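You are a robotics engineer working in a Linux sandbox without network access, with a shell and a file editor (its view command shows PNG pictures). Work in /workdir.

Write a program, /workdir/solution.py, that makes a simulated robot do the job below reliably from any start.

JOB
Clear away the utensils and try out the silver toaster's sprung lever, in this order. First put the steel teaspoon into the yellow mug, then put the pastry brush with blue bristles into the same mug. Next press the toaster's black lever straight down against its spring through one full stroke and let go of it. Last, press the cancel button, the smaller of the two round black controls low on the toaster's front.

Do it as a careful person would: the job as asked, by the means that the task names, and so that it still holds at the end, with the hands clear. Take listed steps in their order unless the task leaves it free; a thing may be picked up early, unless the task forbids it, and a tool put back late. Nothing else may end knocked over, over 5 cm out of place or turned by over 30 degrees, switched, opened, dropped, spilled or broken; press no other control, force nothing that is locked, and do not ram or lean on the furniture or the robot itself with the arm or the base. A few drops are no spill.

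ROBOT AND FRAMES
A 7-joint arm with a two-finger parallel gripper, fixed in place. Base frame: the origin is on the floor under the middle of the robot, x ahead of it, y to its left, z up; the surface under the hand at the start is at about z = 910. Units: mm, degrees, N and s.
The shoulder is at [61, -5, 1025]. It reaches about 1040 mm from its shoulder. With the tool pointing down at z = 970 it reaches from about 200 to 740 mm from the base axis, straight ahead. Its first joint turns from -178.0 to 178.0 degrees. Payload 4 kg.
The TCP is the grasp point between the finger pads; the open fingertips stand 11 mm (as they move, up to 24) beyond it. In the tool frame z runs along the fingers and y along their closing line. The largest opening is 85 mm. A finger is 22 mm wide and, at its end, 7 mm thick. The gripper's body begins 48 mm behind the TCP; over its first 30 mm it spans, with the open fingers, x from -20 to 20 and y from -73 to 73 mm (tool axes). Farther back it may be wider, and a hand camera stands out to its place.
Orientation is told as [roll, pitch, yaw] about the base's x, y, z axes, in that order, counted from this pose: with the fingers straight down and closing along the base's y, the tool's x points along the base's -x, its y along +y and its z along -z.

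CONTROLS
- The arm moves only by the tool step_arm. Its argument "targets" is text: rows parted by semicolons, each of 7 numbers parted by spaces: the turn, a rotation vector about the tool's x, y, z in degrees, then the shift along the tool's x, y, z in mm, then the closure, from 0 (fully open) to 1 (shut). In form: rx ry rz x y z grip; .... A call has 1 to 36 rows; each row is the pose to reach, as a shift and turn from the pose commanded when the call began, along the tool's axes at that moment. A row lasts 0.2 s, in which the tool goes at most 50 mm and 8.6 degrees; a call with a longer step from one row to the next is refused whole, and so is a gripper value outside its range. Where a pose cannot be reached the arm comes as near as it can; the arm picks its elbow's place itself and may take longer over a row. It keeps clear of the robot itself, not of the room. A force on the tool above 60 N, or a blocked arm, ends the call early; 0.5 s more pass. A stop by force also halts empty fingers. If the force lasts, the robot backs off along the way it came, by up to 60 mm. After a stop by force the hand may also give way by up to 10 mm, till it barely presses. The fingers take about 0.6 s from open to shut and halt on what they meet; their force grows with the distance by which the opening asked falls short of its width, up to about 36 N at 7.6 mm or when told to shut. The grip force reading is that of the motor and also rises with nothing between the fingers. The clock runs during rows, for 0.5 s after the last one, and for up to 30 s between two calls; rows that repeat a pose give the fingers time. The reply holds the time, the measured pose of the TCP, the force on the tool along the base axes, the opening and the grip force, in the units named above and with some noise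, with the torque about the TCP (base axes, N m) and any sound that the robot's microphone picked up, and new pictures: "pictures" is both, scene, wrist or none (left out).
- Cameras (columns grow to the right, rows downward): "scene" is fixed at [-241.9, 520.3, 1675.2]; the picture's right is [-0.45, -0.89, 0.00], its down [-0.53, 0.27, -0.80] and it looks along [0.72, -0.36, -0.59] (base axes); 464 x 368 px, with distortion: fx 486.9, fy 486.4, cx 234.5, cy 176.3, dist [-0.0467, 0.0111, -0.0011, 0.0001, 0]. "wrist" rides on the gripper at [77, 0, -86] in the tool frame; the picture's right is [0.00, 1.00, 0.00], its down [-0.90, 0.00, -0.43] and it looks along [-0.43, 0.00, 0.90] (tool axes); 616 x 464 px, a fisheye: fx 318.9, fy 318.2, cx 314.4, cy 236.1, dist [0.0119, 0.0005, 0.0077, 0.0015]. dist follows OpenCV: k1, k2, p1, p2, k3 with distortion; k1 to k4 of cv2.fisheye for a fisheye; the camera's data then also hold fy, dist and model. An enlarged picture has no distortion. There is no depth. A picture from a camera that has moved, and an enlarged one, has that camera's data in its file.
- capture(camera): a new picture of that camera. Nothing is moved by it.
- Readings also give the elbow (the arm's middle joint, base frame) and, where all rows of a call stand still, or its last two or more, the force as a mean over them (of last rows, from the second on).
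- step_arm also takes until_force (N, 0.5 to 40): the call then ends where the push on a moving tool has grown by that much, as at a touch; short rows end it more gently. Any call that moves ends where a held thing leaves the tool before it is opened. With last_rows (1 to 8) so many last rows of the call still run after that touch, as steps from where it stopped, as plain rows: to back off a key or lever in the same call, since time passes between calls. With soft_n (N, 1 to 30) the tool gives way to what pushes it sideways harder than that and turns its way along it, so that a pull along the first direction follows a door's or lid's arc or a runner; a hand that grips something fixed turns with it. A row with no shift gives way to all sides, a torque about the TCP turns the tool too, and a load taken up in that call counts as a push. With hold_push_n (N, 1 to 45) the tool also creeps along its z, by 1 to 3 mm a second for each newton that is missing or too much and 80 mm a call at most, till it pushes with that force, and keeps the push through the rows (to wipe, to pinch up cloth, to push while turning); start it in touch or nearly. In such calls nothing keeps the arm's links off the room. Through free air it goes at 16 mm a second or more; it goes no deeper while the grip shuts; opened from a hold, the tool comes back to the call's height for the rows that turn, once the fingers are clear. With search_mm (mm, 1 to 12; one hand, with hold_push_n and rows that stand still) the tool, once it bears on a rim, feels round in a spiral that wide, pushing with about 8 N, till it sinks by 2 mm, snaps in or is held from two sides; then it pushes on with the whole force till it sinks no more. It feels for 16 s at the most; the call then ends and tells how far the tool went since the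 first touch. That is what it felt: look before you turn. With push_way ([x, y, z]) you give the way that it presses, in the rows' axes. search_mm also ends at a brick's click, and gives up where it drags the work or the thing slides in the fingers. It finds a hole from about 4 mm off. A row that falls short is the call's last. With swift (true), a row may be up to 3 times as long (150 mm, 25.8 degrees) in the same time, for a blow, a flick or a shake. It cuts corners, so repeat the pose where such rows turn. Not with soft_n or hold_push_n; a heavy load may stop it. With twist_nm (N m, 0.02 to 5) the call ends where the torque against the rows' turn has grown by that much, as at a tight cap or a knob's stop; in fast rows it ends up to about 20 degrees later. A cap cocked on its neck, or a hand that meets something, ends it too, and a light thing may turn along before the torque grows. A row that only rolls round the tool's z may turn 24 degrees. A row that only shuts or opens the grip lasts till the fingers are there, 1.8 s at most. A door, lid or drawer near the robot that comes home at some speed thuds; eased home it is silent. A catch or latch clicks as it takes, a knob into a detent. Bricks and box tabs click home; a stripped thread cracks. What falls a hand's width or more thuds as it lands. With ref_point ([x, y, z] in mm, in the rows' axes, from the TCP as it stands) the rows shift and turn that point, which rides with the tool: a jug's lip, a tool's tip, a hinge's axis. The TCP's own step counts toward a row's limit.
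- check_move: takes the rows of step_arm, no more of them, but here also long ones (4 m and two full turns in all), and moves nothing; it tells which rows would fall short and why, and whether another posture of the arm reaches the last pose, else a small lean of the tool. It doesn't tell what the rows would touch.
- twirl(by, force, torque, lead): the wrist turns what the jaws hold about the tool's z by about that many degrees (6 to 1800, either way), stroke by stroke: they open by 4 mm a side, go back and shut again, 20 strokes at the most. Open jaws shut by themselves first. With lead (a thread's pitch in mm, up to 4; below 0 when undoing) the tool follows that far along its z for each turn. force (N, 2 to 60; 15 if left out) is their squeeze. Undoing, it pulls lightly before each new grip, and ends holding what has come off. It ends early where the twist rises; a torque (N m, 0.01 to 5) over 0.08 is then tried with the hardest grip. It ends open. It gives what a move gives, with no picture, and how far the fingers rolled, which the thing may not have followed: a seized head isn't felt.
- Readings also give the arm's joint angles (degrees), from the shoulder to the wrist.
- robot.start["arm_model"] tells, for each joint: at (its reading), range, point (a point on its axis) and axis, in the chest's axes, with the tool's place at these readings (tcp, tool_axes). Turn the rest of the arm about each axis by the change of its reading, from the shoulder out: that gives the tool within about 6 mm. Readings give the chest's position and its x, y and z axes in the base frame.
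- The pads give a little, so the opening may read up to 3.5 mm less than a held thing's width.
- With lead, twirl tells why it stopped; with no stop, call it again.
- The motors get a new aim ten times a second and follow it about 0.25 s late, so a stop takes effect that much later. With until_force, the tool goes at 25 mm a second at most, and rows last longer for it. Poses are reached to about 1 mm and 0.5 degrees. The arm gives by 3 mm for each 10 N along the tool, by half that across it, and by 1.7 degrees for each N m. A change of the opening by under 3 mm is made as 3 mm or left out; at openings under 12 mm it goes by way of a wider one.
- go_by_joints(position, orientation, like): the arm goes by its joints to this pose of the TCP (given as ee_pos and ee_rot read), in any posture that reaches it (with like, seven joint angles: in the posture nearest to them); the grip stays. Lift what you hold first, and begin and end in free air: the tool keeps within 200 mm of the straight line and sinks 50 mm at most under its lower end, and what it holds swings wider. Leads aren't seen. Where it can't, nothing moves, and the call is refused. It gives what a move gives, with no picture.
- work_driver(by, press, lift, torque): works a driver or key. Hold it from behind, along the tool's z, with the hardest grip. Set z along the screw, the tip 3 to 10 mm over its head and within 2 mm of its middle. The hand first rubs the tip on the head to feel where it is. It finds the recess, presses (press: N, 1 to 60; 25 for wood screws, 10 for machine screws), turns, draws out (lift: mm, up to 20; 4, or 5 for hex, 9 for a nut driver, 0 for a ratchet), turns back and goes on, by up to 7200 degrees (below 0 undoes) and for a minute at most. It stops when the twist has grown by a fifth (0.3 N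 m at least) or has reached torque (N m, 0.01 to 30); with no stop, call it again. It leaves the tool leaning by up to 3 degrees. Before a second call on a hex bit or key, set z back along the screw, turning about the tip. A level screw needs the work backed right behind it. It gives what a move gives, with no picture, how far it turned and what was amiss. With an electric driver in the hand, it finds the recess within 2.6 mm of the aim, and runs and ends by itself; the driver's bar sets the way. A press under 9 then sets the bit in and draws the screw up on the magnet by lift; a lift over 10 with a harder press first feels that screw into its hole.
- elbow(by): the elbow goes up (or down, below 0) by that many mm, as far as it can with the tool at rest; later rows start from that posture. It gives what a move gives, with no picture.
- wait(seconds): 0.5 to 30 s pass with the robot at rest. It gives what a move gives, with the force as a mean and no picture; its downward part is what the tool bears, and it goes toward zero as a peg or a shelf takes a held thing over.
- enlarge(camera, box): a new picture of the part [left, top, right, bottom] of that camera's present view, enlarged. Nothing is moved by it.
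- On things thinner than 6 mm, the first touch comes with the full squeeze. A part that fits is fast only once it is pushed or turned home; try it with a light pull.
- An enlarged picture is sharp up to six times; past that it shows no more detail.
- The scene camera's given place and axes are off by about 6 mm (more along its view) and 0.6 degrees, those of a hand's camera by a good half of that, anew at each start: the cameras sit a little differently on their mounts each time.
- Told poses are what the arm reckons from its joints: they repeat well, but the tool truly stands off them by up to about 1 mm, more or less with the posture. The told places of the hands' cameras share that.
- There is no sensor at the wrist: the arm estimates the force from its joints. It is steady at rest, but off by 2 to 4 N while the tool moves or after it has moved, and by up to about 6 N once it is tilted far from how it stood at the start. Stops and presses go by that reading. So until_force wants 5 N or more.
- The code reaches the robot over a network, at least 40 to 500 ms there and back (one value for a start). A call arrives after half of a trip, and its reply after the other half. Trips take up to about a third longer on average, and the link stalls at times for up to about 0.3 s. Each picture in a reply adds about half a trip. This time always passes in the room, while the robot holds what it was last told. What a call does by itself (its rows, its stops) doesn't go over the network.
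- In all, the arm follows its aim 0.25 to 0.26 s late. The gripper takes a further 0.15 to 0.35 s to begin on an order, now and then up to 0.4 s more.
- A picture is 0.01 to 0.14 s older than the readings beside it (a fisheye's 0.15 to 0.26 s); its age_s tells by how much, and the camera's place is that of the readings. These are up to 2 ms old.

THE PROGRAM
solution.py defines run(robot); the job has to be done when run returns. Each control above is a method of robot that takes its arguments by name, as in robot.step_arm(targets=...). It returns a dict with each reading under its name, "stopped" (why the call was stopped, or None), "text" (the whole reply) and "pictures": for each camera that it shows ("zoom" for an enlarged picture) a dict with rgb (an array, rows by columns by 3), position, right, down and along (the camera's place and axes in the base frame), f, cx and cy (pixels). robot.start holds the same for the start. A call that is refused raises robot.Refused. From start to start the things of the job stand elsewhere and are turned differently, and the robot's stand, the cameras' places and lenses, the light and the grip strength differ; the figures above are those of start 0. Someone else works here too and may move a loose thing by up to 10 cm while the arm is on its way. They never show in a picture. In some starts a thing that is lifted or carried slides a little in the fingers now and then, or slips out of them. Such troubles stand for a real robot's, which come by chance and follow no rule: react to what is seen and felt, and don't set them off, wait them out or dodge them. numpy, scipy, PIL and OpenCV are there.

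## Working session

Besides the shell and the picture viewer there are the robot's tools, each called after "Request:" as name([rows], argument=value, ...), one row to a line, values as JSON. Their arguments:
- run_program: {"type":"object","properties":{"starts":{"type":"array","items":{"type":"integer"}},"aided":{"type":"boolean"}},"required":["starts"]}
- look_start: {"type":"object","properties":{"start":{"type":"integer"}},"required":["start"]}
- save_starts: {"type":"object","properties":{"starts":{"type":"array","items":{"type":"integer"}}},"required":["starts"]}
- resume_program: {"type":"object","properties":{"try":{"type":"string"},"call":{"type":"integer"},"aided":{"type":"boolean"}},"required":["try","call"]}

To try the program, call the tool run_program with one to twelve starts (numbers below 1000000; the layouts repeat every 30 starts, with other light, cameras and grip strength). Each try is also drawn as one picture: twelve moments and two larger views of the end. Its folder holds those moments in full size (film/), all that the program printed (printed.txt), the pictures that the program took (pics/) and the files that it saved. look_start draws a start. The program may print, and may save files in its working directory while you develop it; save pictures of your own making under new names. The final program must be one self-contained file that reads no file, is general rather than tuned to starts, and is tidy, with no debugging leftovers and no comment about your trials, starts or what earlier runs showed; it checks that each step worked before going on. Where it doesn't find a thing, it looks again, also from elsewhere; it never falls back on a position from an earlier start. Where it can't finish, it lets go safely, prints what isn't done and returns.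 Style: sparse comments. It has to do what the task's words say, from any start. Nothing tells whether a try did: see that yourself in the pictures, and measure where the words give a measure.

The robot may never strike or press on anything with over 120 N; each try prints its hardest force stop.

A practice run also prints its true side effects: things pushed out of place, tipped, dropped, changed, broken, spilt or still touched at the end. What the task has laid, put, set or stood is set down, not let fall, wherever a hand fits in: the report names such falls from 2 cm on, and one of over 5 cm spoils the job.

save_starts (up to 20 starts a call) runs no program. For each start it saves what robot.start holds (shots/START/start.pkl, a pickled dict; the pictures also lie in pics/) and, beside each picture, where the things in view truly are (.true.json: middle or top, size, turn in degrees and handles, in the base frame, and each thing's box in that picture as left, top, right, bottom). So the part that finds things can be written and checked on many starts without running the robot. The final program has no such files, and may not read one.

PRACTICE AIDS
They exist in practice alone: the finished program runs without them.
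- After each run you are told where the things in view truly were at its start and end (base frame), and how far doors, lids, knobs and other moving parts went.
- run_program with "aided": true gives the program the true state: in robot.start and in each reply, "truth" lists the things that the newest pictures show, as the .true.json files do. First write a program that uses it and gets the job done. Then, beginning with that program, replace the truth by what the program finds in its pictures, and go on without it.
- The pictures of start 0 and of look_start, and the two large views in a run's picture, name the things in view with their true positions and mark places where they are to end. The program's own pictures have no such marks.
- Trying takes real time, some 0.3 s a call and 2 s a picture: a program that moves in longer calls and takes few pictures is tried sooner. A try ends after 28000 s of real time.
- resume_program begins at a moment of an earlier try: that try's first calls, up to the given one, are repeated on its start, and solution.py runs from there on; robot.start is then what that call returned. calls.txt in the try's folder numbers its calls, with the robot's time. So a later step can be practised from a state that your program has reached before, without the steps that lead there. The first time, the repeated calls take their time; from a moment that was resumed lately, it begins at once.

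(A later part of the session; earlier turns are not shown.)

```bash
cd /workdir; ls; wc -l dev/*.py dev/mk.sh; cat dev/mk.sh; cat dev/p1_core.py
```

```text
dev
epi
pics
runs
shots
solution.py
start0
view
    74 dev/base.py
    20 dev/dbg.py
     4 dev/ed.py
    44 dev/epi.py
   164 dev/exp1.py
    28 dev/exp2.py
    17 dev/exp3.py
    32 dev/geo.py
    52 dev/lib.py
    15 dev/mont.py
   696 dev/p1_core.py
    33 dev/p2_truth.py
   228 dev/p3_plans.py
   385 dev/p4_job.py
    89 dev/p5_log.py
    61 dev/p6_stress.py
     9 dev/pics.py
    36 dev/reg.py
   168 dev/s1_view.py
   165 dev/s2_room.py
   277 dev/s3_items.py
    76 dev/sim.py
    28 dev/sm.py
     6 dev/t0.py
    19 dev/t1.py
    21 dev/t10.py
    25 dev/t11.py
    12 dev/t12.py
    14 dev/t13.py
     8 dev/t14.py
    12 dev/t15.py
    11 dev/t16.py
    19 dev/t17.py
    20 dev/t18.py
    13 dev/t2.py
    11 dev/t3.py
    16 dev/t4.py
    12 dev/t5.py
    12 dev/t6.py
    27 dev/t7.py
    12 dev/t8.py
    31 dev/t9.py
     7 dev/tc.py
    21 dev/vw.py
     8 dev/mk.sh
  3038 total
#!/bin/bash
cd /workdir/dev
case $1 in
 dev) cat p1_core.py s1_view.py s2_room.py s3_items.py p3_plans.py p4_job.py p5_log.py > ../solution.py;;
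 stress) cat p1_core.py s1_view.py s2_room.py s3_items.py p3_plans.py p4_job.py p5_log.py p6_stress.py > ../solution.py;;
 final) cat p1_core.py s1_view.py s2_room.py s3_items.py p3_plans.py p4_job.py > ../solution.py;;
esac
python -m py_compile ../solution.py; rm -rf ../__pycache__; wc -l ../solution.py
"""Puts a teaspoon and a pastry brush into a mug, then works a toaster's lever and cancel button.

A pose is (x, y, z, heading, tilt, bank): the hand camera's side of the tool faces `heading`,
and the fingers point away from straight down by `tilt` toward that side and `bank` to its left.
"""
from contextlib import suppress
from copy import copy
from dataclasses import dataclass, replace
from functools import partial
from itertools import chain, product

import cv2
import numpy as np
from scipy import ndimage, optimize
from scipy.spatial.transform import Rotation

UP = np.array([0.0, 0.0, 1.0])
NOMINAL_COUNTER = 910.0
FREE_AIR = 380.0
MAX_OPENING = 85.0
FINGERTIP = 24.0
CAMERA = np.array([77.0, 0.0, -86.0])
MAST = np.array([-95.0, 195.0])

MUG_RADIUS, MUG_BORE, MUG_HEIGHT, MUG_FLOOR = 39.0, 35.0, 95.0, 6.0
KETTLE_RADIUS, KETTLE_HEIGHT = 102.0, 245.0
SOCKET_HEIGHTS, PLUG_DEPTH = np.array([120.0, 215.0]), 30.0

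# Toaster frame: x from its middle toward its back, y to the left, z up from the counter.
TOASTER_HALF = np.array([135.0, 85.0])
TOASTER_HEIGHT = 190.0
KNOB = np.array([-151.0, 0.0, 163.0])
KNOB_HALF = np.array([7.5, 15.5, 6.5])
LEVER_STROKE = 76.0
DIAL = np.array([-143.0, -30.0, 38.0])
BUTTON = np.array([-138.0, 30.0, 38.0])


@dataclass(frozen=True)
class Utensil:
    name: str
    profile: tuple  # distance from the head's tip, half width, height over the axis
    head_length: float
    handle_height: float
    holds: tuple  # from the head's tip to where the handle may be gripped, best first
    least_hold: float  # the shortest of them from which the tip reaches the mug's floor
    thickness: float
    hollow: float  # depth of the head as a share of its half width
    least_match: float  # other things in the pictures may look this much like it

    @property
    def length(self):
        return self.profile[-1][0]

    def section(self, distance):
        """Half width and height over the axis at a distance from the tip."""
        stations, half_widths, heights = np.transpose(self.profile)
        return np.interp(distance, stations, half_widths), np.interp(distance, stations, heights)

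    def reaches_floor(self, hold, slope):
        """Whether the hand stays clear of a mug's rim with the head sloping away from it by this many degrees."""
        return slope > -6 and hold + 0.55 * (slope - 25) > self.least_hold

    def width(self, hold):
        """The greatest width between the fingers of a grip at this distance from the tip."""
        return 2 * self.section(hold + np.linspace(-11, 11, 5))[0].max()


SPOON = Utensil(
    name="teaspoon",
    profile=((1, 2, 5), (4, 6.5, 5), (9, 10.3, 5), (16, 13, 5), (24, 14, 5), (32, 13, 5), (39, 10, 5), (44, 5.5, 6),
             (50, 2.3, 7), (62, 2.3, 7), (82, 3, 4), (115, 4.2, 0), (133, 4.2, -3), (138, 3, -3.5), (140, 1, -3.5)),
    head_length=46.0, handle_height=5.0, holds=(106.0, 116.0, 126.0, 72.0, 24.0), least_hold=86.0, thickness=2.0,
    hollow=0.5, least_match=0.33)
BRUSH = Utensil(
    name="pastry brush",
    profile=((0, 4, 0), (0.5, 16.5, 0), (57, 17.5, 0), (59, 12.3, 0), (100, 9.3, 0), (135, 8.3, 0), (198, 8.2, 0),
             (204, 5, 0), (206, 1.5, 0)),
    head_length=58.0, handle_height=5.5, holds=(132.0, 152.0, 116.0, 182.0, 76.0), least_hold=102.0, thickness=10.0,
    hollow=0.0, least_match=0.2)


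class Failure(Exception):
    """A step of the job cannot be finished."""


class Blocked(Failure):
    """None of the ways to do something is clear and within reach."""


class Interrupted(Exception):
    """A move ended before its last pose."""


# ---------------------------------------------------------------- geometry

def unit(v):
    return v / np.linalg.norm(v, axis=-1, keepdims=True)


def level(heading):
    a = np.radians(heading)
    return np.stack([np.cos(a), np.sin(a), np.zeros_like(a)], -1)


def bearing(v):
    return np.degrees(np.arctan2(v[1], v[0]))


def slope_of(v):
    return np.degrees(np.arctan2(v[2], np.hypot(v[0], v[1])))


def wrap(angle):
    return (angle + 180.0) % 360.0 - 180.0


def yaw_matrix(heading):
    return np.column_stack([level(heading), level(heading + 90.0), UP])


def tool_axes(pose):
    pose = np.asarray(pose, float)
    angles = pose[..., [3, 5, 4]].reshape(-1, 3) * [1, 1, -1]
    axes = Rotation.from_euler("ZXY", angles, degrees=True).as_matrix() * [1, -1, -1]
    return axes.reshape(pose.shape[:-1] + (3, 3))


def pose_with(point, target, heading, tilt):
    """The pose that brings a point of the tool to the target."""
    pose = np.array([0.0, 0.0, 0.0, heading, tilt, 0.0])
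    pose[:3] = target - tool_axes(pose) @ point
    return pose


def shifted(pose, by):
    return pose + np.r_[by, 0.0, 0.0, 0.0]


def subdivide(paths, steps):
    paths = np.asarray(paths, float)
    share = (np.arange(1, steps + 1) / steps)[:, None]
    between = paths[..., :-1, None, :] * (1 - share) + paths[..., 1:, None, :] * share
    return between.reshape(paths.shape[:-2] + (-1, paths.shape[-1]))


def box_distance(points, half, corner=0.0):
    over = np.abs(points) - (np.asarray(half) - corner)
    return np.linalg.norm(np.maximum(over, 0), axis=-1) + np.minimum(over.max(-1), 0) - corner


def rounded_edge(side, top, radius=0.0):
    side, top = side + radius, top + radius
    return np.hypot(np.maximum(side, 0), np.maximum(top, 0)) + np.minimum(np.maximum(side, top), 0) - radius


def cylinder_distance(points, foot, radius, height):
    side = np.hypot(points[..., 0] - foot[0], points[..., 1] - foot[1]) - radius
    return rounded_edge(side, points[..., 2] - foot[2] - height)


def segment_distance(points, a, b):
    share = np.clip((points - a) @ (b - a) / ((b - a) @ (b - a)), 0, 1)
    return np.linalg.norm(points - a - share[..., None] * (b - a), axis=-1)


def beads(a, b, radius, spacing=1.3):
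    """Spheres (x, y, z, radius) along a segment."""
    a, b = np.asarray(a, float), np.asarray(b, float)
    count = int(np.ceil(np.linalg.norm(b - a) / (spacing * radius))) + 1
    return np.column_stack([np.linspace(a, b, count), np.full(count, radius)])


def fingertip(opening):
    return FINGERTIP - 13.0 * (opening / MAX_OPENING) ** 4


def finger_spheres(opening):
    half, tip = opening / 2, fingertip(opening)
    parts = []
    for side, edge in product((-1, 1), (-1, 1)):
        pad, back = (7.5 * edge, side * (half + 3.5)), (4.0 * edge, side * (half + 7.0))
        parts += [beads((*pad, tip - 3.5), (*pad, tip - 10), 3.5, 2.0),
                  beads((*back, tip - 14), (*back, tip - 32), 7.0)]
    return np.vstack(parts)


def hand_spheres(opening):
    half, tip = opening / 2, fingertip(opening)
    parts = [beads((0, 0, -118), (0, 0, -260), 40, 0.7), [[0, 0, -310, 58]],
             beads((-42, 0, -95), (-42, 0, -110), 19), [[85, 0, -99, 22], [55, 0, -115, 14]],
             beads((60, -32, -152), (60, 32, -152), 21)]
    for side in (-1, 1):
        knuckle = (0, side * (half + 20), tip - 50)
        parts += [[[0, side * (half + 8), tip - 50, 14]],
                  beads(knuckle, (0, side * (54 + 0.12 * opening), -62 - 0.3 * opening), 13),
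                  beads((0, side * 22, -68), (0, side * 22, -92), 22)]
        parts += [[[edge * 10, side * (half + 8), tip - 62, 10]] for edge in (-1, 1)]
    return np.vstack(parts)


@dataclass
class Lie:
    """Where a utensil is: its head's tip and the direction from handle to head."""
    tip: np.ndarray
    axis: np.ndarray
    roll: float = 0.0
    leaning: bool = False

    @property
    def slope(self):
        return slope_of(self.axis)

    def values(self, item):
        return np.r_[self.back(item.length / 2), bearing(self.axis), self.slope, self.roll]

    def back(self, distance):
        return self.tip - distance * self.axis

    def moved_from(self, other, length):
        return max(np.linalg.norm(self.back(d) - other.back(d)) for d in (0.0, length))


@dataclass
class Held:
    """A utensil in the fingers; its lie is in the tool frame."""
    item: Utensil
    lie: Lie
    grip: object

    @property
    def hold(self):
        return (self.lie.tip - (FINGERTIP - 5) * UP) @ self.lie.axis

    @property
    def suits_mug(self):
        return self.lie.axis[0] > 0.2 and self.item.reaches_floor(self.hold, self.lie.slope)

    def spheres(self):
        item, lie = self.item, self.lie
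        parts = [beads(lie.back(item.head_length), lie.back(item.length - 6), 6.0, 2.5)]
        for edge in (-1, 1):
            offset = np.array([0.0, edge * (item.section(24)[0] - 6), 0.0])
            parts.append(beads(lie.back(6) + offset, lie.back(item.head_length - 6) + offset, 6.0, 2.5))
        return np.vstack(parts)


class World:
    """What has been found so far, and how far points are from it."""

    def __init__(self):
        self.counter = NOMINAL_COUNTER
        self.toaster = None
        self.kettle = None
        self.kettle_handle = 0.0
        self.mug = None
        self.mug_handle = 0.0
        self.lever_down = 0.0
        self.edges = {}
        self.lying = {}
        self.in_mug = {}

    def to_toaster(self, points):
        return (points - np.r_[self.toaster[:2], self.counter]) @ yaw_matrix(self.toaster[2])

    def from_toaster(self, points):
        return points @ yaw_matrix(self.toaster[2]).T + np.r_[self.toaster[:2], self.counter]

    def mug_foot(self):
        return np.r_[self.mug, self.counter]

    def note(self, item, lie):
        """Records a utensil as standing in the mug or as lying somewhere."""
        self.in_mug.pop(item, None)
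        low, high = sorted((lie.tip - self.mug_foot(), lie.back(item.length) - self.mug_foot()), key=lambda end: end[2])
        if np.linalg.norm(low[:2]) < MUG_RADIUS and low[2] < MUG_HEIGHT / 2 and high[2] > MUG_HEIGHT:
            self.in_mug[item] = Lie(low, unit(low - high))
        else:
            self.lying[item] = lie

    def bound_sides(self):
        """Where the counter runs on, the work keeps to the stretch with the known things."""
        for name, turn in (("left", 90), ("right", -90)):
            normal = level(self.toaster[2] + turn)
            things = [thing[:2] @ normal[:2] for thing in (self.kettle, self.mug) if thing is not None]
            self.edges.setdefault(name, (normal, 230 + max(self.toaster[:2] @ normal[:2] + 250, *things)))

    def inside_counter(self, points):
        gaps = [offset - points @ normal for normal, offset in self.edges.values()]
        return np.min(gaps, 0) if gaps else np.full(points.shape[:-1], 1e3)

    def distance(self, points, ignore=()):
        gaps = [np.full(points.shape[:-1], 1e3)]
        if "counter" not in ignore:
            gaps.append(points[..., 2] - self.counter)
        for name, overhang in (("back", 0.0), ("left", 130.0), ("right", 130.0)):
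            if name in self.edges:
                normal, offset = self.edges[name]
                gaps.append(offset + overhang - points @ normal)
                if name == "back":
                    low, high = self.counter + SOCKET_HEIGHTS
                    gaps.append(rounded_edge(gaps[-1] - PLUG_DEPTH, np.maximum(low - points[..., 2], points[..., 2] - high)))
        if self.kettle is not None:
            foot = np.r_[self.kettle, self.counter]
            gaps.append(cylinder_distance(points, foot, KETTLE_RADIUS, KETTLE_HEIGHT))
            handle = (points - foot) @ yaw_matrix(self.kettle_handle)
            gaps.append(box_distance(handle - [100, 0, 120], (55, 25, 120), 20.0))
        if self.toaster is not None:
            local = self.to_toaster(points)
            if "toaster" not in ignore:
                side = box_distance(local[..., :2], TOASTER_HALF, 32.0)
                gaps.append(rounded_edge(side, local[..., 2] - TOASTER_HEIGHT, 12.0))
                gaps.append(np.linalg.norm(local - DIAL - [5, 0, 0], axis=-1) - 15.0)
            if "knob" not in ignore:
                swept = UP * self.lever_down / 2
                gaps.append(box_distance(local - KNOB + swept, KNOB_HALF + swept, 3.0))
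        if self.mug is not None and "mug" not in ignore:
            foot = self.mug_foot()
            radius = np.linalg.norm(points[..., :2] - self.mug, axis=-1)
            wall = np.maximum(radius - MUG_RADIUS, MUG_BORE - radius if "mouth" in ignore else -np.inf)
            gaps.append(rounded_edge(wall, points[..., 2] - foot[2] - MUG_HEIGHT))
            handle = (points - foot) @ yaw_matrix(self.mug_handle)
            gaps.append(box_distance(handle - [56, 0, 52], (22, 9, 36), 8.0))
            for item, lie in self.in_mug.items():
                if item.name not in ignore:
                    gaps.append(segment_distance(points - foot, lie.tip, lie.back(item.length)) - 12.0)
        for item, lie in self.lying.items():
            if item.name not in ignore:
                gaps.append(segment_distance(points, lie.tip, lie.back(item.length)) - 10.0)
        return np.min(gaps, 0)

    def hides(self, eye, points):
        """Whether the mug or the toaster stands between the eye and the points."""
        def way_up(height):
            below = np.maximum(self.counter + height - points[..., 2:], 0)
            return (eye - points) * below / np.maximum(eye[2] - points[..., 2:], below + 1e-6) + 1e-9

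        start, way = points[..., :2] - self.mug, way_up(MUG_HEIGHT)[..., :2]
        part = np.clip(-(start * way).sum(-1) / (way * way).sum(-1), 0, 1)[..., None]
        first, nearest, last = (np.linalg.norm(start + share * way, axis=-1) for share in (0, part, 1))
        by_mug = (nearest < MUG_RADIUS) & (np.maximum(first, last) > MUG_BORE) & (points[..., 2] < self.counter + MUG_HEIGHT)
        start, way = self.to_toaster(points), way_up(TOASTER_HEIGHT - 4) @ yaw_matrix(self.toaster[2])
< truncated lines 406-471 >
...rror[..., 0], axis=1))
        return np.stack(history, 1), np.stack(misses, 1)

    def elbow_and_wrist(self, joints):
        points = self.forward(joints.reshape(-1, 7))[2].reshape(joints.shape + (3,))
        return points[..., 3, :], points[..., 5, :]

    def swing(self, joints):
        """How far the elbow stands beside the upright plane through shoulder and wrist."""
        elbow, wrist = self.elbow_and_wrist(joints)
        return np.abs(((elbow - self.points[1]) * unit(np.cross(UP, wrist - self.points[1]))).sum(-1))

    def strain(self, joints, misses):
        """Cost per pose for nearing joint limits or the robot's mast, a straight wrist, a low elbow or a miss."""
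        elbow, wrist = (np.linalg.norm(point[..., :2] - MAST, axis=-1) for point in self.elbow_and_wrist(joints))
        mast = np.clip((240 - elbow) / 50, 0, None) ** 2 + np.clip((310 - wrist) / 70, 0, None) ** 2
        crowding = np.clip(1 - self.room(joints) / [30, 30, 30, 20, 30, 18, 50], 0, 1)
        straight = np.clip(1 - np.abs(joints[..., 5]) / 30, 0, 1)
        swing = np.clip(self.swing(joints) - 100, 0, None) / 150
        return 4 * (crowding ** 2).sum(-1) + 2 * straight ** 2 + swing ** 2 + mast + np.clip(misses - 3, 0, 40) / 2


class Arm:
    def __init__(self, robot):
        self.robot = robot
        self.reading = robot.start
        self.kinematics = Kinematics(robot.start)
        self.grip = 1 - min(self.width / MAX_OPENING, 1.0)
        self.pose = self.measured_pose(0.0)

    @property
    def position(self):
        return np.array(self.reading["ee_pos"], float)

    @property
    def joints(self):
        return np.array(self.reading["joint angles"], float)

    @property
    def width(self):
        return self.reading["grip_width"]

    @property
    def force(self):
        return np.array(self.reading.get("mean force", self.reading["contact_force"]), float)

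    def measured_pose(self, near_heading):
        turn = Rotation.from_matrix(measured_axes(self.reading) * [1, -1, -1])
        heading, bank, tilt = turn.as_euler("ZXY", degrees=True)
        return np.r_[self.position, near_heading + wrap(heading - near_heading), -tilt, bank]

    def to_base(self, lie):
        axes = measured_axes(self.reading)
        return Lie(self.position + axes @ lie.tip, axes @ lie.axis)

    def rows(self, poses):
        axes = measured_axes(self.reading)
        turns = Rotation.from_matrix(axes.T @ tool_axes(poses)).as_rotvec(degrees=True)
        for before, turn in zip(turns, turns[1:]):
            if np.linalg.norm(turn - before) > 180:
                turn -= 360 * unit(turn)
        table = np.column_stack([turns, (poses[:, :3] - self.position) @ axes, np.full(len(poses), self.grip)])
        return "; ".join(" ".join(f"{value:.3f}" for value in row) for row in table)

    def steps(self, waypoints, mm, degrees):
        poses, last = [], np.r_[self.position, self.pose[3:]]
        turns = 360 * np.round((last[3] - waypoints[0][3]) / 360)
        for pose in waypoints:
            pose = pose + [0, 0, 0, turns, 0, 0]
            change = pose - last
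            turn = np.linalg.norm(change[3:]) * (1.2 if last[5] or pose[5] else 1.0)
            count = int(np.ceil(max(np.linalg.norm(change[:3]) / mm, turn / degrees, 1)))
            poses.append(subdivide([last, pose], count))
            last = pose
        return np.vstack(poses)

    def can_follow(self, waypoints):
        for mm, degrees in ((120, 30), (250, 60)):
            poses = self.steps(waypoints, mm, degrees)
            if len(poses) <= 36:
                break
        with suppress(self.robot.Refused):
            return "would fall short" not in self.robot.check_move(targets=self.rows(poses[:36]))
        return False

    def send(self, poses, **options):
        self.reading = self.robot.step_arm(targets=self.rows(poses), **options)
        turns = Rotation.from_matrix(measured_axes(self.reading).T @ tool_axes(poses)).magnitude()
        misses = np.linalg.norm(poses[:, :3] - self.position, axis=1) + 200 * turns
        arrived = not self.reading["stopped"] and misses[-1] < 14
        self.pose = poses[-1].copy() if arrived else self.measured_pose(poses[misses.argmin(), 3])
        return arrived

    def move(self, *waypoints, mm=35.0, degrees=6.5):
        poses = self.steps(waypoints, mm, degrees)
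        for part in np.array_split(poses, int(np.ceil(len(poses) / 26))):
            if not self.send(part):
                raise Interrupted(self.reading["stopped"] or "the arm fell short")

    def feel(self, pose, newtons, mm):
        """Moves toward the pose until something pushes back; tells whether it did."""
        poses = self.steps([pose], mm, 3.0)
        for part in np.array_split(poses, int(np.ceil(len(poses) / 36))):
            if not self.send(part, until_force=newtons):
                return True
        return False

    def rest(self, rows, **options):
        self.reading = self.robot.step_arm(targets="; ".join([f"0 0 0 0 0 0 {self.grip:.4f}"] * rows), **options)

    def open_to(self, opening):
        grip = 1 - opening / MAX_OPENING
        if grip != self.grip:
            self.grip = grip
            self.rest(4)

    def rise_to(self, height):
        with suppress(Interrupted):
            self.move(shifted(self.pose, max(height - self.pose[2], 0) * UP), mm=20)

    def untwist(self):
        """Takes the posture in which the arm lies in one upright plane; the hand needs free air round it."""
        facing = float(bearing(self.position - self.kinematics.points[1]))
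        axes = tool_axes([0, 0, 0, facing, 22, 0])
        angles = Rotation.from_matrix(axes * [-1, 1, -1]).as_euler("xyz", degrees=True)
        with suppress(self.robot.Refused):
            self.reading = self.robot.go_by_joints(position=self.position.tolist(), orientation=angles.tolist(),
                                                   like=[facing, 5, 0, 58, 0, 95, 0])
            self.pose = self.measured_pose(facing)

    def raise_elbow(self):
        if self.kinematics.swing(self.joints) > 70:
            with suppress(self.robot.Refused):
                self.reading = self.robot.elbow(by=300)


# ---------------------------------------------------------------- routes

PROHIBITIVE = 50.0


@dataclass
class Plan:
    """Poses to pass once the first of them is reached, and how poor a choice they are."""
    poses: list
    cost: float = 0.0
    choice: object = None


def tightness(gap, wanted):
    """Cost of a clearance: none from the wanted one on, prohibitive near contact."""
    return 4 * np.clip(1 - gap / wanted, 0, None) ** 2 + PROHIBITIVE * (gap < 0.2 * wanted)


class Planner:
    def __init__(self, arm, world):
        self.arm, self.world = arm, world
        self.random = np.random.default_rng(0)

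    def effort(self, joints, paths):
        """What each pose of each path asks of the arm, and by how much the tool would miss it."""
        kinematics = self.arm.kinematics
        joints, misses = kinematics.track(joints, paths)
        elbow, wrist = kinematics.elbow_and_wrist(joints)
        forearm = np.stack([elbow, (elbow + wrist) / 2, (elbow + 3 * wrist) / 4], -2)
        gap = self.world.distance(forearm).min(-1) - 60
        return kinematics.strain(joints, misses) + tightness(gap, 60), misses

    def rank(self, plans):
        """Adds what each plan asks of the arm, and sorts by cost."""
        plans = sorted((plan for plan in plans if plan.cost < PROHIBITIVE), key=lambda plan: plan.cost)[:200]
        if not plans:
            return []
        shoulder = self.arm.kinematics.points[1]
        paths = np.array([plan.poses for plan in plans])
        first = paths[:, 0]
        facing = bearing((first[:, :3] - shoulder).T)
        home = np.column_stack([shoulder + 400 * level(facing) + 125 * UP, facing, np.zeros((len(first), 2))])
        seed = np.tile([0.0, 13, 0, 78, 0, 89, 0], (len(first), 1))
        seed[:, 0] = facing
        best = np.full(len(plans), np.inf)
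        offset = wrap(first[:, 3] - facing)
        for turn in (offset, offset - 360 * np.sign(offset)):
            turned = paths.copy()
            turned[..., 3] += (facing + turn - first[:, 3])[:, None]
            lead = subdivide(np.stack([home, turned[:, 0]], 1), 12)
            effort = self.effort(seed, np.concatenate([lead, subdivide(turned, 2)], 1))[0]
            best = np.minimum(best, effort[:, 11:].max(1))
        ranked = [Plan(plan.poses, plan.cost + effort, plan.choice) for plan, effort in zip(plans, best)]
        return sorted((plan for plan in ranked if plan.cost < PROHIBITIVE), key=lambda plan: plan.cost)

    def candidates(self, start, goal, count):
        """Routes of six poses: up, across by two free points, and down."""
        draw, shoulder = self.random, self.arm.kinematics.points[1]
        routes = np.tile(subdivide([start, goal], 3)[[0, 0, 0, 1, 2, 2]], (count, 1, 1))
        routes[:, :2] = start
        outward = routes[:, 2:4, :2] - shoulder[:2]
        radius = np.linalg.norm(outward, axis=-1, keepdims=True)
        widened = np.maximum(radius, draw.uniform(200, 520, (count, 1, 1)))
        spread = draw.uniform(0, 1, (count, 1)) ** 1.5
        detour = draw.normal(0, 100, (count, 1, 2)) + draw.normal(0, 60, (count, 2, 2))
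        routes[1:, 2:4, :2] = (shoulder[:2] + outward * widened / radius + spread[..., None] * detour)[1:]
        low = min(start[2], goal[2])
        height = draw.uniform(low, max(low + 40, self.world.counter + 340), (count, 1))
        height[0] = spread[0] = 0
        routes[:, 2:4, 2] = np.maximum(routes[:, 2:4, 2] - 60 * spread, height)
        for end in (1, 4):
            routes[:, end, 2] += np.maximum(height[:, 0] - routes[:, end, 2], 0) * draw.uniform(0, 1.5, count).clip(0, 1)
        share = np.sort(np.clip([1 / 3, 2 / 3] + spread * draw.normal(0, 0.3, (count, 2)), 0, 1))
        routes[:, 2:4, 3] = start[3] + share * (goal[3] - start[3])
        upright = routes[:, 2:4, 4] * draw.uniform(0, 1, (count, 1))
        routes[:, 2:4, 4] += spread * (draw.normal(0, 15, (count, 1)) - upright)
        return routes

    def route_cost(self, routes, spheres, load):
        world = self.world
        poses = np.concatenate([routes[:, :1], subdivide(routes, 6)], 1)
        gap = world.clearance(poses, spheres)
        strides = np.linalg.norm(np.diff(poses, axis=1, prepend=poses[:, :1]) * [1, 1, 1, 2, 2, 2], axis=2)
        travel = np.cumsum(strides, 1)
        # Near either end no more room is asked for than that end itself has.
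        wanted = np.minimum(gap[:, :1] + 0.2 * travel, gap[:, -1:] + 0.2 * (travel[:, -1:] - travel))
        shortfall = (np.minimum(wanted, 45.0) - gap).clip(0)
        intrusion = (np.minimum(wanted - 3, 14.0) - gap).clip(0).max(1)
        lowest = poses[..., :3] + tool_axes(poses) @ (FINGERTIP * UP if load is None else load)
        height = lowest[..., 2] - world.counter
        risk = np.ones_like(height)
        if world.mug is not None:
            beside_mug = np.linalg.norm(lowest[..., :2] - world.mug, axis=-1) < 200
            risk += 3.0 * beside_mug * (height < MUG_HEIGHT + 25 + 50 * len(world.in_mug))
        if load is not None:
            risk += height / 100 + 3 * np.clip(1 - world.inside_counter(lowest) / 130, 0, 3)
            risk += 2.0 * (box_distance(world.to_toaster(lowest)[..., :2], TOASTER_HALF) < 40)
        return (risk * strides).sum(1) / 600 + (shortfall.max(1) / 15) ** 2 + PROHIBITIVE * (intrusion > 0)

    def routes(self, plan, spheres, load, rounds):
        """Clear routes through the plan that the joints should manage, best first, with their costs."""
        start, poses = self.arm.pose, np.array(plan.poses)
        turn = wrap(poses[0, 3] - start[3])
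        changes = [c for c in (turn, turn - 360 * np.sign(turn)) if abs(self.arm.joints[6] + c) < 300] or [turn]
        goals = [np.r_[poses[0, :3], start[3] + change, poses[0, 4:]] for change in changes]
        fresh = np.vstack([self.candidates(start, goal, 40 * rounds) for goal in goals])
        best = []
        for _ in range(rounds):
            cost = self.route_cost(fresh, spheres, load)
            keep = np.argsort(cost)[:60]
            paths = np.concatenate([fresh[keep], fresh[keep, -1:] + poses[1:] - poses[0]], 1)
            effort, misses = self.effort(self.arm.joints, subdivide(paths, 4))
            cost = cost[keep] + 0.5 * effort[:, 4:].max(1) + effort[:, 19:].max(1) + PROHIBITIVE * (misses.max(1) > 20)
            best = sorted(best + list(zip(cost, paths)), key=lambda option: option[0])[:6]
            fresh = np.repeat([path[:6] for _, path in best], 12, 0)
            jitter = self.random.normal(0, 1, fresh.shape) * [35, 35, 30, 14, 9, 0]
            fresh[:, 1:5] += (jitter * self.random.uniform(0, 1, (len(fresh), 6, 1)) ** 2)[:, 1:5]
        return [option for option in best if option[0] < PROHIBITIVE]

    def spheres(self, held):
        hand = [hand_spheres(self.arm.width), finger_spheres(self.arm.width)[::2]]
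        return np.vstack(hand if held is None else hand + [held.spheres()])

    def edge_out(self, held):
        """A short move up and away from the robot, for when no whole route can be followed."""
        arm, spheres = self.arm, self.spheres(held)
        wanted = min(self.world.clearance(arm.pose, spheres) - 1, 20)
        for ahead, up, upright in product((90, 40, 0), (90, 40), (0.5, 1.0)):
            pose = shifted(arm.pose, (ahead, 0, up)) * [1, 1, 1, 1, upright, upright]
            if self.world.clearance(subdivide([arm.pose, pose], 5), spheres).min() > wanted and arm.can_follow([pose]):
                return arm.move(pose, mm=20, degrees=5)

    def reach(self, plans, held=None):
        """Takes the arm to the first pose of the best plan that it can carry out; None if there is none."""
        if not plans:
            return None
        arm = self.arm
        spheres, load, speed = self.spheres(held), None, dict(mm=35.0, degrees=6.5)
        if held is not None:
            load, speed = held.lie.back(held.item.length / 2), dict(mm=22.0, degrees=5.0)
            gaps = self.world.clearance([plan.poses[0] for plan in plans], held.spheres())
            plans = [replace(plan, cost=plan.cost + tightness(gap, 35)) for plan, gap in zip(plans, gaps)]
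        ranked = self.rank(plans)
        if ranked:
            arm.raise_elbow()
        for rounds, group in ((2, ranked[:2]), (3, ranked[2:6]), (6, ranked[:16:3])):
            options = [(plan.cost + 0.5 * cost, path, plan)
                       for plan in group for cost, path in self.routes(plan, spheres, load, rounds)[:3]]
            for _, path, plan in sorted(options, key=lambda option: option[0]):
                if arm.can_follow(path[1:]):
                    arm.move(*path[1:6], **speed)
                    return Plan(list(path[5:]), plan.cost, plan.choice)
        return None
```

```bash
cd /workdir; cat dev/p4_job.py
```

```text
# ---------------------------------------------------------------- the job

class Job:
    def __init__(self, robot):
        self.arm = Arm(robot)
        self.world = World()
        self.planner = Planner(self.arm, self.world)
        self.lookouts = lookouts(self.arm.kinematics.points[1], self.world.counter)
        self.mount_error = np.zeros(3)
        self.held = None
        self.last_place = {}
        self.failed_grips = []
        self.failed_headings = []
        self.decoys = []

    # ------------------------------------------------------------ getting about

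    def go(self, plans):
        if self.held is None and abs(self.arm.joints[2]) > 90:
            self.unwind()
        plan = self.planner.reach(plans, self.held)
        if plan is None and self.planner.rank(plans):
            self.unwind()
            plan = self.planner.reach(plans, self.held)
        if plan is None:
            raise Blocked("there is no clear way for the hand")
        return plan

    def go_to_free_air(self):
        poses = [shifted(pose, -down * UP) for pose in self.lookouts for down in (0, 80, 160)]
        plans = [Plan([pose, pose], np.linalg.norm(pose[:3] - self.arm.position) / 300
                      + tightness(self.world.clearance(pose, hand_spheres(MAX_OPENING)), 100)) for pose in poses]
        for _ in range(3):
            if self.planner.reach(plans, self.held):
                break
            self.planner.edge_out(self.held)

    def unwind(self):
        """Brings the arm back to an easy posture."""
        self.go_to_free_air()
        if self.held is None:
            self.arm.rise_to(self.world.counter + FREE_AIR)
            if self.arm.position[2] > self.world.counter + FREE_AIR - 30:
                self.arm.untwist()

    def recover(self):
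        """After a move that ended early: notes a lost utensil, and rises clear."""
        self.arm.rest(5)
        if self.held is not None and not self.still_holds():
            self.let_go()
        self.arm.rise_to(self.arm.pose[2] + 30)

    def keep_trying(self, attempt, times):
        """Repeats an attempt until it reports that its step is done."""
        trouble, stopped = "it did not work", False
        for _ in range(times):
            try:
                if stopped:
                    stopped = False
                    self.recover()
                if attempt():
                    return
            except Interrupted as error:
                trouble, stopped = str(error), True
        raise Failure(trouble)

    # ------------------------------------------------------------ looking

    def look(self):
        self.arm.rest(2, pictures="wrist")
        return View(self.arm.reading, self.mount_error)

    def look_round(self, aside):
        """Readings with pictures from all lookouts, which are turned aside by some degrees."""
        arm, readings = self.arm, []
        arm.rise_to(self.world.counter + FREE_AIR)
        arm.untwist()
        for pose in self.lookouts:
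            with suppress(Interrupted):
                arm.move(np.r_[yaw_matrix(aside) @ pose[:3], pose[3] + aside, pose[4:]])
            self.look()
            readings.append(arm.reading)
        return readings

    def survey(self):
        world, readings = self.world, []
        for aside in (0.0, 17.0, -17.0):
            readings += self.look_round(aside)
            self.mount_error = find_mount_error([View(reading) for reading in readings])
            views = [View(reading, self.mount_error) for reading in readings]
            world.toaster = find_toaster(views, world)
            if world.toaster is not None:
                world.edges = find_edges(views, world)
                world.kettle, world.kettle_handle = find_kettle(views, world) or (None, 0.0)
                if self.update_mug(views):
                    world.bound_sides()
                    break
        else:
            raise Failure("the toaster or the mug was not found")
        for item in (SPOON, BRUSH):
            self.update_lying(item, views)

    def update_mug(self, views, least=0.33):
        """Whether the mug is seen: a faint match confirms its place, a good one refines it, a fair one may move it."""
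        world = self.world
        place, handle, quality = find_mug(views, world)
        if world.mug is not None and np.linalg.norm(place - world.mug) < 14:
            close = views[-1].pixel_size(world.mug_foot()) < 1.3
            world.mug = world.mug + close * ramp(quality, 0.35, 0.75) * (place - world.mug)
            return quality > 0.22
        if quality > least:
            world.mug, world.mug_handle = place, handle
        return quality > least

    def look_and_notice(self):
        """A picture for another purpose, in which a clear move of the mug is noticed too."""
        view = self.look()
        self.update_mug([view], 0.52)
        return view

    def update_lying(self, item, views, expected=None):
        lie = find_lying(item, views, self.world, expected, self.decoys)
        if lie is None:
            self.world.lying.pop(item, None)
        else:
            self.world.lying[item] = lie
            self.last_place[item] = lie.back(item.length / 2)
        return lie

    def views_around(self, place):
        """Pictures from over the place, from round it and from the lookouts, one after the other."""
        world, middle = self.world, np.r_[place[:2], self.world.counter]
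        if np.linalg.norm(place[:2] - world.mug) < 100:
            middle = world.mug_foot()
        targets = [middle] + [middle + 130 * level(bearing(place) + turn) for turn in (90, 270, 180, 0)]
        order = sorted(self.lookouts, key=lambda pose: np.linalg.norm(pose[:3] - place))
        for plans in chain((view_plans(world, target, 340) for target in targets), ([Plan([p, p])] for p in order)):
            with suppress(Blocked):
                self.go(plans)
                yield self.look_and_notice()

    def find_mug_again(self):
        if not any(self.update_mug([view]) for view in self.views_around(self.world.mug_foot())):
            raise Failure("the mug was not found again")

    def search(self, item):
        """Looks until several pictures agree on where the utensil is; tells whether that is in the mug."""
        world, views, best = self.world, [], (0.0, None)
        place = self.last_place.get(item, world.from_toaster(KNOB))
        for count, view in enumerate(self.views_around(place)):
            views.append(view)
            if count:
                found = find_anyhow(item, views[-4:], world, self.decoys, place if 2 <= count <= 4 else None)
                best = max(best, found, key=lambda option: option[0])
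            if best[0] > item.least_match + 0.02 * max(7 - count, 0):
                break
        else:
            raise Failure(f"the {item.name} was not found")
        world.note(item, best[1])
        self.last_place[item] = best[1].back(item.length / 2)
        return item in world.in_mug

    # ------------------------------------------------------------ the utensils

    def still_holds(self):
        return self.arm.width > self.held.item.thickness / 2

    def check_hold(self, view):
        if not self.still_holds():
            raise Interrupted("the utensil slipped out")
        self.held.lie = find_held(self.held, view)

    def let_go(self):
        held, self.held = self.held, None
        self.last_place[held.item] = self.arm.to_base(held.lie).back(held.item.length / 2)
        self.arm.open_to(held.item.width(held.grip.hold) + 16)

    def pick_up(self, item):
        """One attempt; it ends with empty fingers where the utensil has moved or was missed."""
        arm, world = self.arm, self.world
        arm.open_to(item.width(item.holds[0]) + 24)
        grip = self.go(grasp_plans(world, item, self.failed_grips)).choice
        arm.open_to(grip.opening)
        for height in (24, 16):
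            before, lie = world.lying[item], self.confirm(item)
            if lie is None or lie.moved_from(before, item.length) > 18 or grip.room(world, lie) < 4:
                return arm.move(shifted(arm.pose, 70 * UP * (height == 16)))
            pose = grip.pose(lie)
            arm.move(shifted(pose, height * UP), mm=20)
        if self.lower_fingers(pose, lie):
            deeper = (arm.position - pose[:3]) @ tool_axes(pose) * [1, 0, 1] * lie.leaning
            arm.open_to(0)
            if item.thickness / 2 < arm.width < item.width(grip.hold) + 4.5:
                self.held = Held(item, Lie(grip.lie.tip - deeper, grip.lie.axis), grip)
                del world.lying[item]
                self.lift(lie)
                return self.check_hold(self.look())
            arm.open_to(grip.opening)
        self.failed_grips.append(grip)
        arm.move(shifted(pose, 90 * UP), mm=20)
        if lie.leaning:
            del world.lying[item]

    def confirm(self, item):
        """Looks at the utensil again from close by; None if it is not there."""
        before = self.world.lying[item]
        lie = self.update_lying(item, [self.look_and_notice()], before)
        if lie is None:
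            self.decoys.append(before)
        return lie

    def lower_fingers(self, pose, lie):
        """Down to the counter, to just over the toaster or round a leaning handle; False if something is in the way."""
        arm = self.arm
        goal, leeway = shifted(pose, -7 * UP), 2.0
        if lie.leaning:
            goal, leeway = shifted(pose, 14 * tool_axes(pose)[:, 2]), 4.0
        elif lie.tip[2] > self.world.counter + TOASTER_HEIGHT:
            goal, leeway = shifted(pose, (1.5, 3.0, 0.5)[len(self.failed_grips) % 3] * UP), 4.0
        arm.feel(shifted(pose, 5 * UP), 6, 3.0)
        return any(not arm.feel(goal, 5, 1.0) or arm.position[2] < pose[2] + leeway for _ in range(2))

    def lift(self, lie):
        """Straight up, or along the utensil where it stands in something, until it is clear."""
        way = lie.axis * np.sign(lie.slope) if abs(lie.slope) > 50 else UP
        poses = [shifted(self.arm.pose, distance * way) for distance in range(45, 210, 15)]
        clear = self.world.clearance(poses, self.held.spheres()) > 10 if lie.leaning else [True]
        self.arm.move(poses[np.argmax(clear)], mm=12)

    def drag_clear(self, item):
        arm, world = self.arm, self.world
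        before = world.lying[item]
        self.go(view_plans(world, before.back(item.length / 2), 240))
        lie = self.confirm(item)
        if lie is None or lie.moved_from(before, item.length) > 18:
            return
        arm.open_to(0)
        plan = self.go(drag_plans(world, item, self.failed_grips))
        _, over, touch, end = plan.poses
        self.failed_grips.append(plan.choice)
        del world.lying[item]
        arm.move(over, mm=12)
        arm.feel(shifted(touch, -9 * UP), 5, 1.0)
        pressed = shifted(arm.pose, -2 * UP)
        arm.move(pressed, pressed + end - touch, mm=5)
        arm.move(shifted(arm.pose, 70 * UP), mm=20)

    def set_down(self):
        arm, held = self.arm, self.held
        plan = self.go(set_down_plans(self.world, held, arm.to_base(held.lie).back(held.item.length / 2)))
        arm.feel(shifted(plan.poses[1], 8 * UP), 6, 3.0)
        arm.feel(shifted(plan.poses[1], -8 * UP), 5, 1.0)
        self.let_go()
        self.world.lying[held.item] = plan.choice
        arm.move(shifted(arm.pose, 80 * UP), mm=20)

    def put_in_mug(self):
        """One attempt; the utensil stays in the fingers where the mug is not as expected."""
        arm, world, held = self.arm, self.world, self.held
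        choice = self.go(mug_plans(world, held, self.failed_headings)).choice
        before, view = world.mug, self.look()
        self.check_hold(view)
        if not self.update_mug([view]):
            return self.find_mug_again()
        if np.linalg.norm(world.mug - before) > 15 or not held.suits_mug:
            return
        arm.move(*mug_poses(world, held, *choice)[1:3], mm=15, degrees=5)
        self.check_hold(self.look())
        if not held.suits_mug:
            return
        entry, mouth, floor, away = mug_poses(world, held, *choice)[2:]
        arm.move(entry, mm=15, degrees=5)
        blocked = arm.feel(mouth, 6, 5.0) or arm.feel(shifted(floor, 12 * UP), 6, 4.0)
        if not blocked or arm.position[2] < floor[2] + 25:
            arm.feel(shifted(floor, -12 * UP), 5, 1.5)
        self.update_mug([self.look()], 0.35)
        if not self.still_holds():
            raise Interrupted("the utensil slipped out")
        lie = arm.to_base(held.lie)
        tip = lie.tip - world.mug_foot()
        if tip[2] > MUG_FLOOR + 16 or np.linalg.norm(tip[:2]) > MUG_BORE:
            self.failed_headings.append(choice[0])
            return arm.move(shifted(arm.pose, (entry[2] - arm.pose[2]) * UP), mm=12)
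        self.let_go()
        world.in_mug[held.item] = Lie(tip, lie.axis)
        arm.move(arm.pose + away - floor, mm=15)

    def stow(self, item):
        def attempt():
            if self.held is not None:
                with suppress(Blocked):
                    if self.held.suits_mug:
                        return self.put_in_mug()
                self.set_down()
            elif item in self.world.lying:
                try:
                    self.pick_up(item)
                except Blocked:
                    self.drag_clear(item)
            else:
                return self.search(item)

        self.failed_grips, self.failed_headings, self.decoys = [], [], []
        self.keep_trying(attempt, 60)

    # ------------------------------------------------------------ the toaster

    def inspect_toaster(self):
        """Notes where the toaster stands and whether its lever is down; gives the picture that showed it."""
        world, plans = self.world, front_view_plans(self.world)
        for _ in range(3):
            used = self.go(plans).poses[0]
            view = self.look_and_notice()
            found = refine_toaster([view], world)
            if found is None:
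                world.toaster = find_toaster([View(r, self.mount_error) for r in self.look_round(0.0)], world)
                if world.toaster is None:
                    break
                plans = [plan for plan in front_view_plans(world) if np.linalg.norm(plan.poses[0][:3] - used[:3]) > 60]
            else:
                world.toaster = np.r_[(world.toaster[:2] + found[0][:2]) / 2, found[0][2]]
                world.lever_down = found[1]
                return view
        raise Failure("the toaster's controls were not seen")

    def press_lever(self):
        arm, world = self.arm, self.world

        def attempt():
            front = self.inspect_toaster()
            if world.lever_down:
                return True
            choice = self.go(lever_plans(world)).choice
            found = refine_toaster([front, self.look()], world)
            if found is None:
                return False
            world.toaster = found[0]
            over, top, bottom = lever_poses(world, *choice)
            arm.move(over, shifted(top, 8 * UP), mm=15)
            if not arm.feel(shifted(bottom, 6 * UP), 13, 4.0):
                arm.feel(shifted(bottom, -14 * UP), 8, 1.0)
            arm.move(over, mm=12)

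        arm.open_to(0)
        self.keep_trying(attempt, 5)

    def press_cancel(self):
        arm, world = self.arm, self.world

        def attempt():
            choice = self.go(button_plans(world)).choice
            before, close, home = button_poses(world, *choice)
            arm.move(before, close, mm=12)
            arm.feel(shifted(home, 10 * level(world.toaster[2])), 9, 1.0)
            arm.move(close, before, mm=12)
            self.inspect_toaster()
            return not world.lever_down

        self.keep_trying(attempt, 4)

    def withdraw(self):
        if self.held is not None:
            with suppress(Failure, Interrupted):
                self.set_down()
        if self.world.toaster is not None:
            with suppress(Failure, Interrupted):
                self.go_to_free_air()


def run(robot):
    job = Job(robot)
    steps = [("find the toaster and the mug", job.survey),
             ("put the teaspoon into the mug", lambda: job.stow(SPOON)),
             ("put the pastry brush into the mug", lambda: job.stow(BRUSH)),
             ("press the toaster's lever", job.press_lever),
             ("press the cancel button", job.press_cancel)]
    for done, (_, step) in enumerate(steps):
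        try:
            step()
        except (Failure, Interrupted, robot.Refused) as error:
            print(f"Not done: {'; '.join(name for name, _ in steps[done:])} ({error}).")
            break
    job.withdraw()
```

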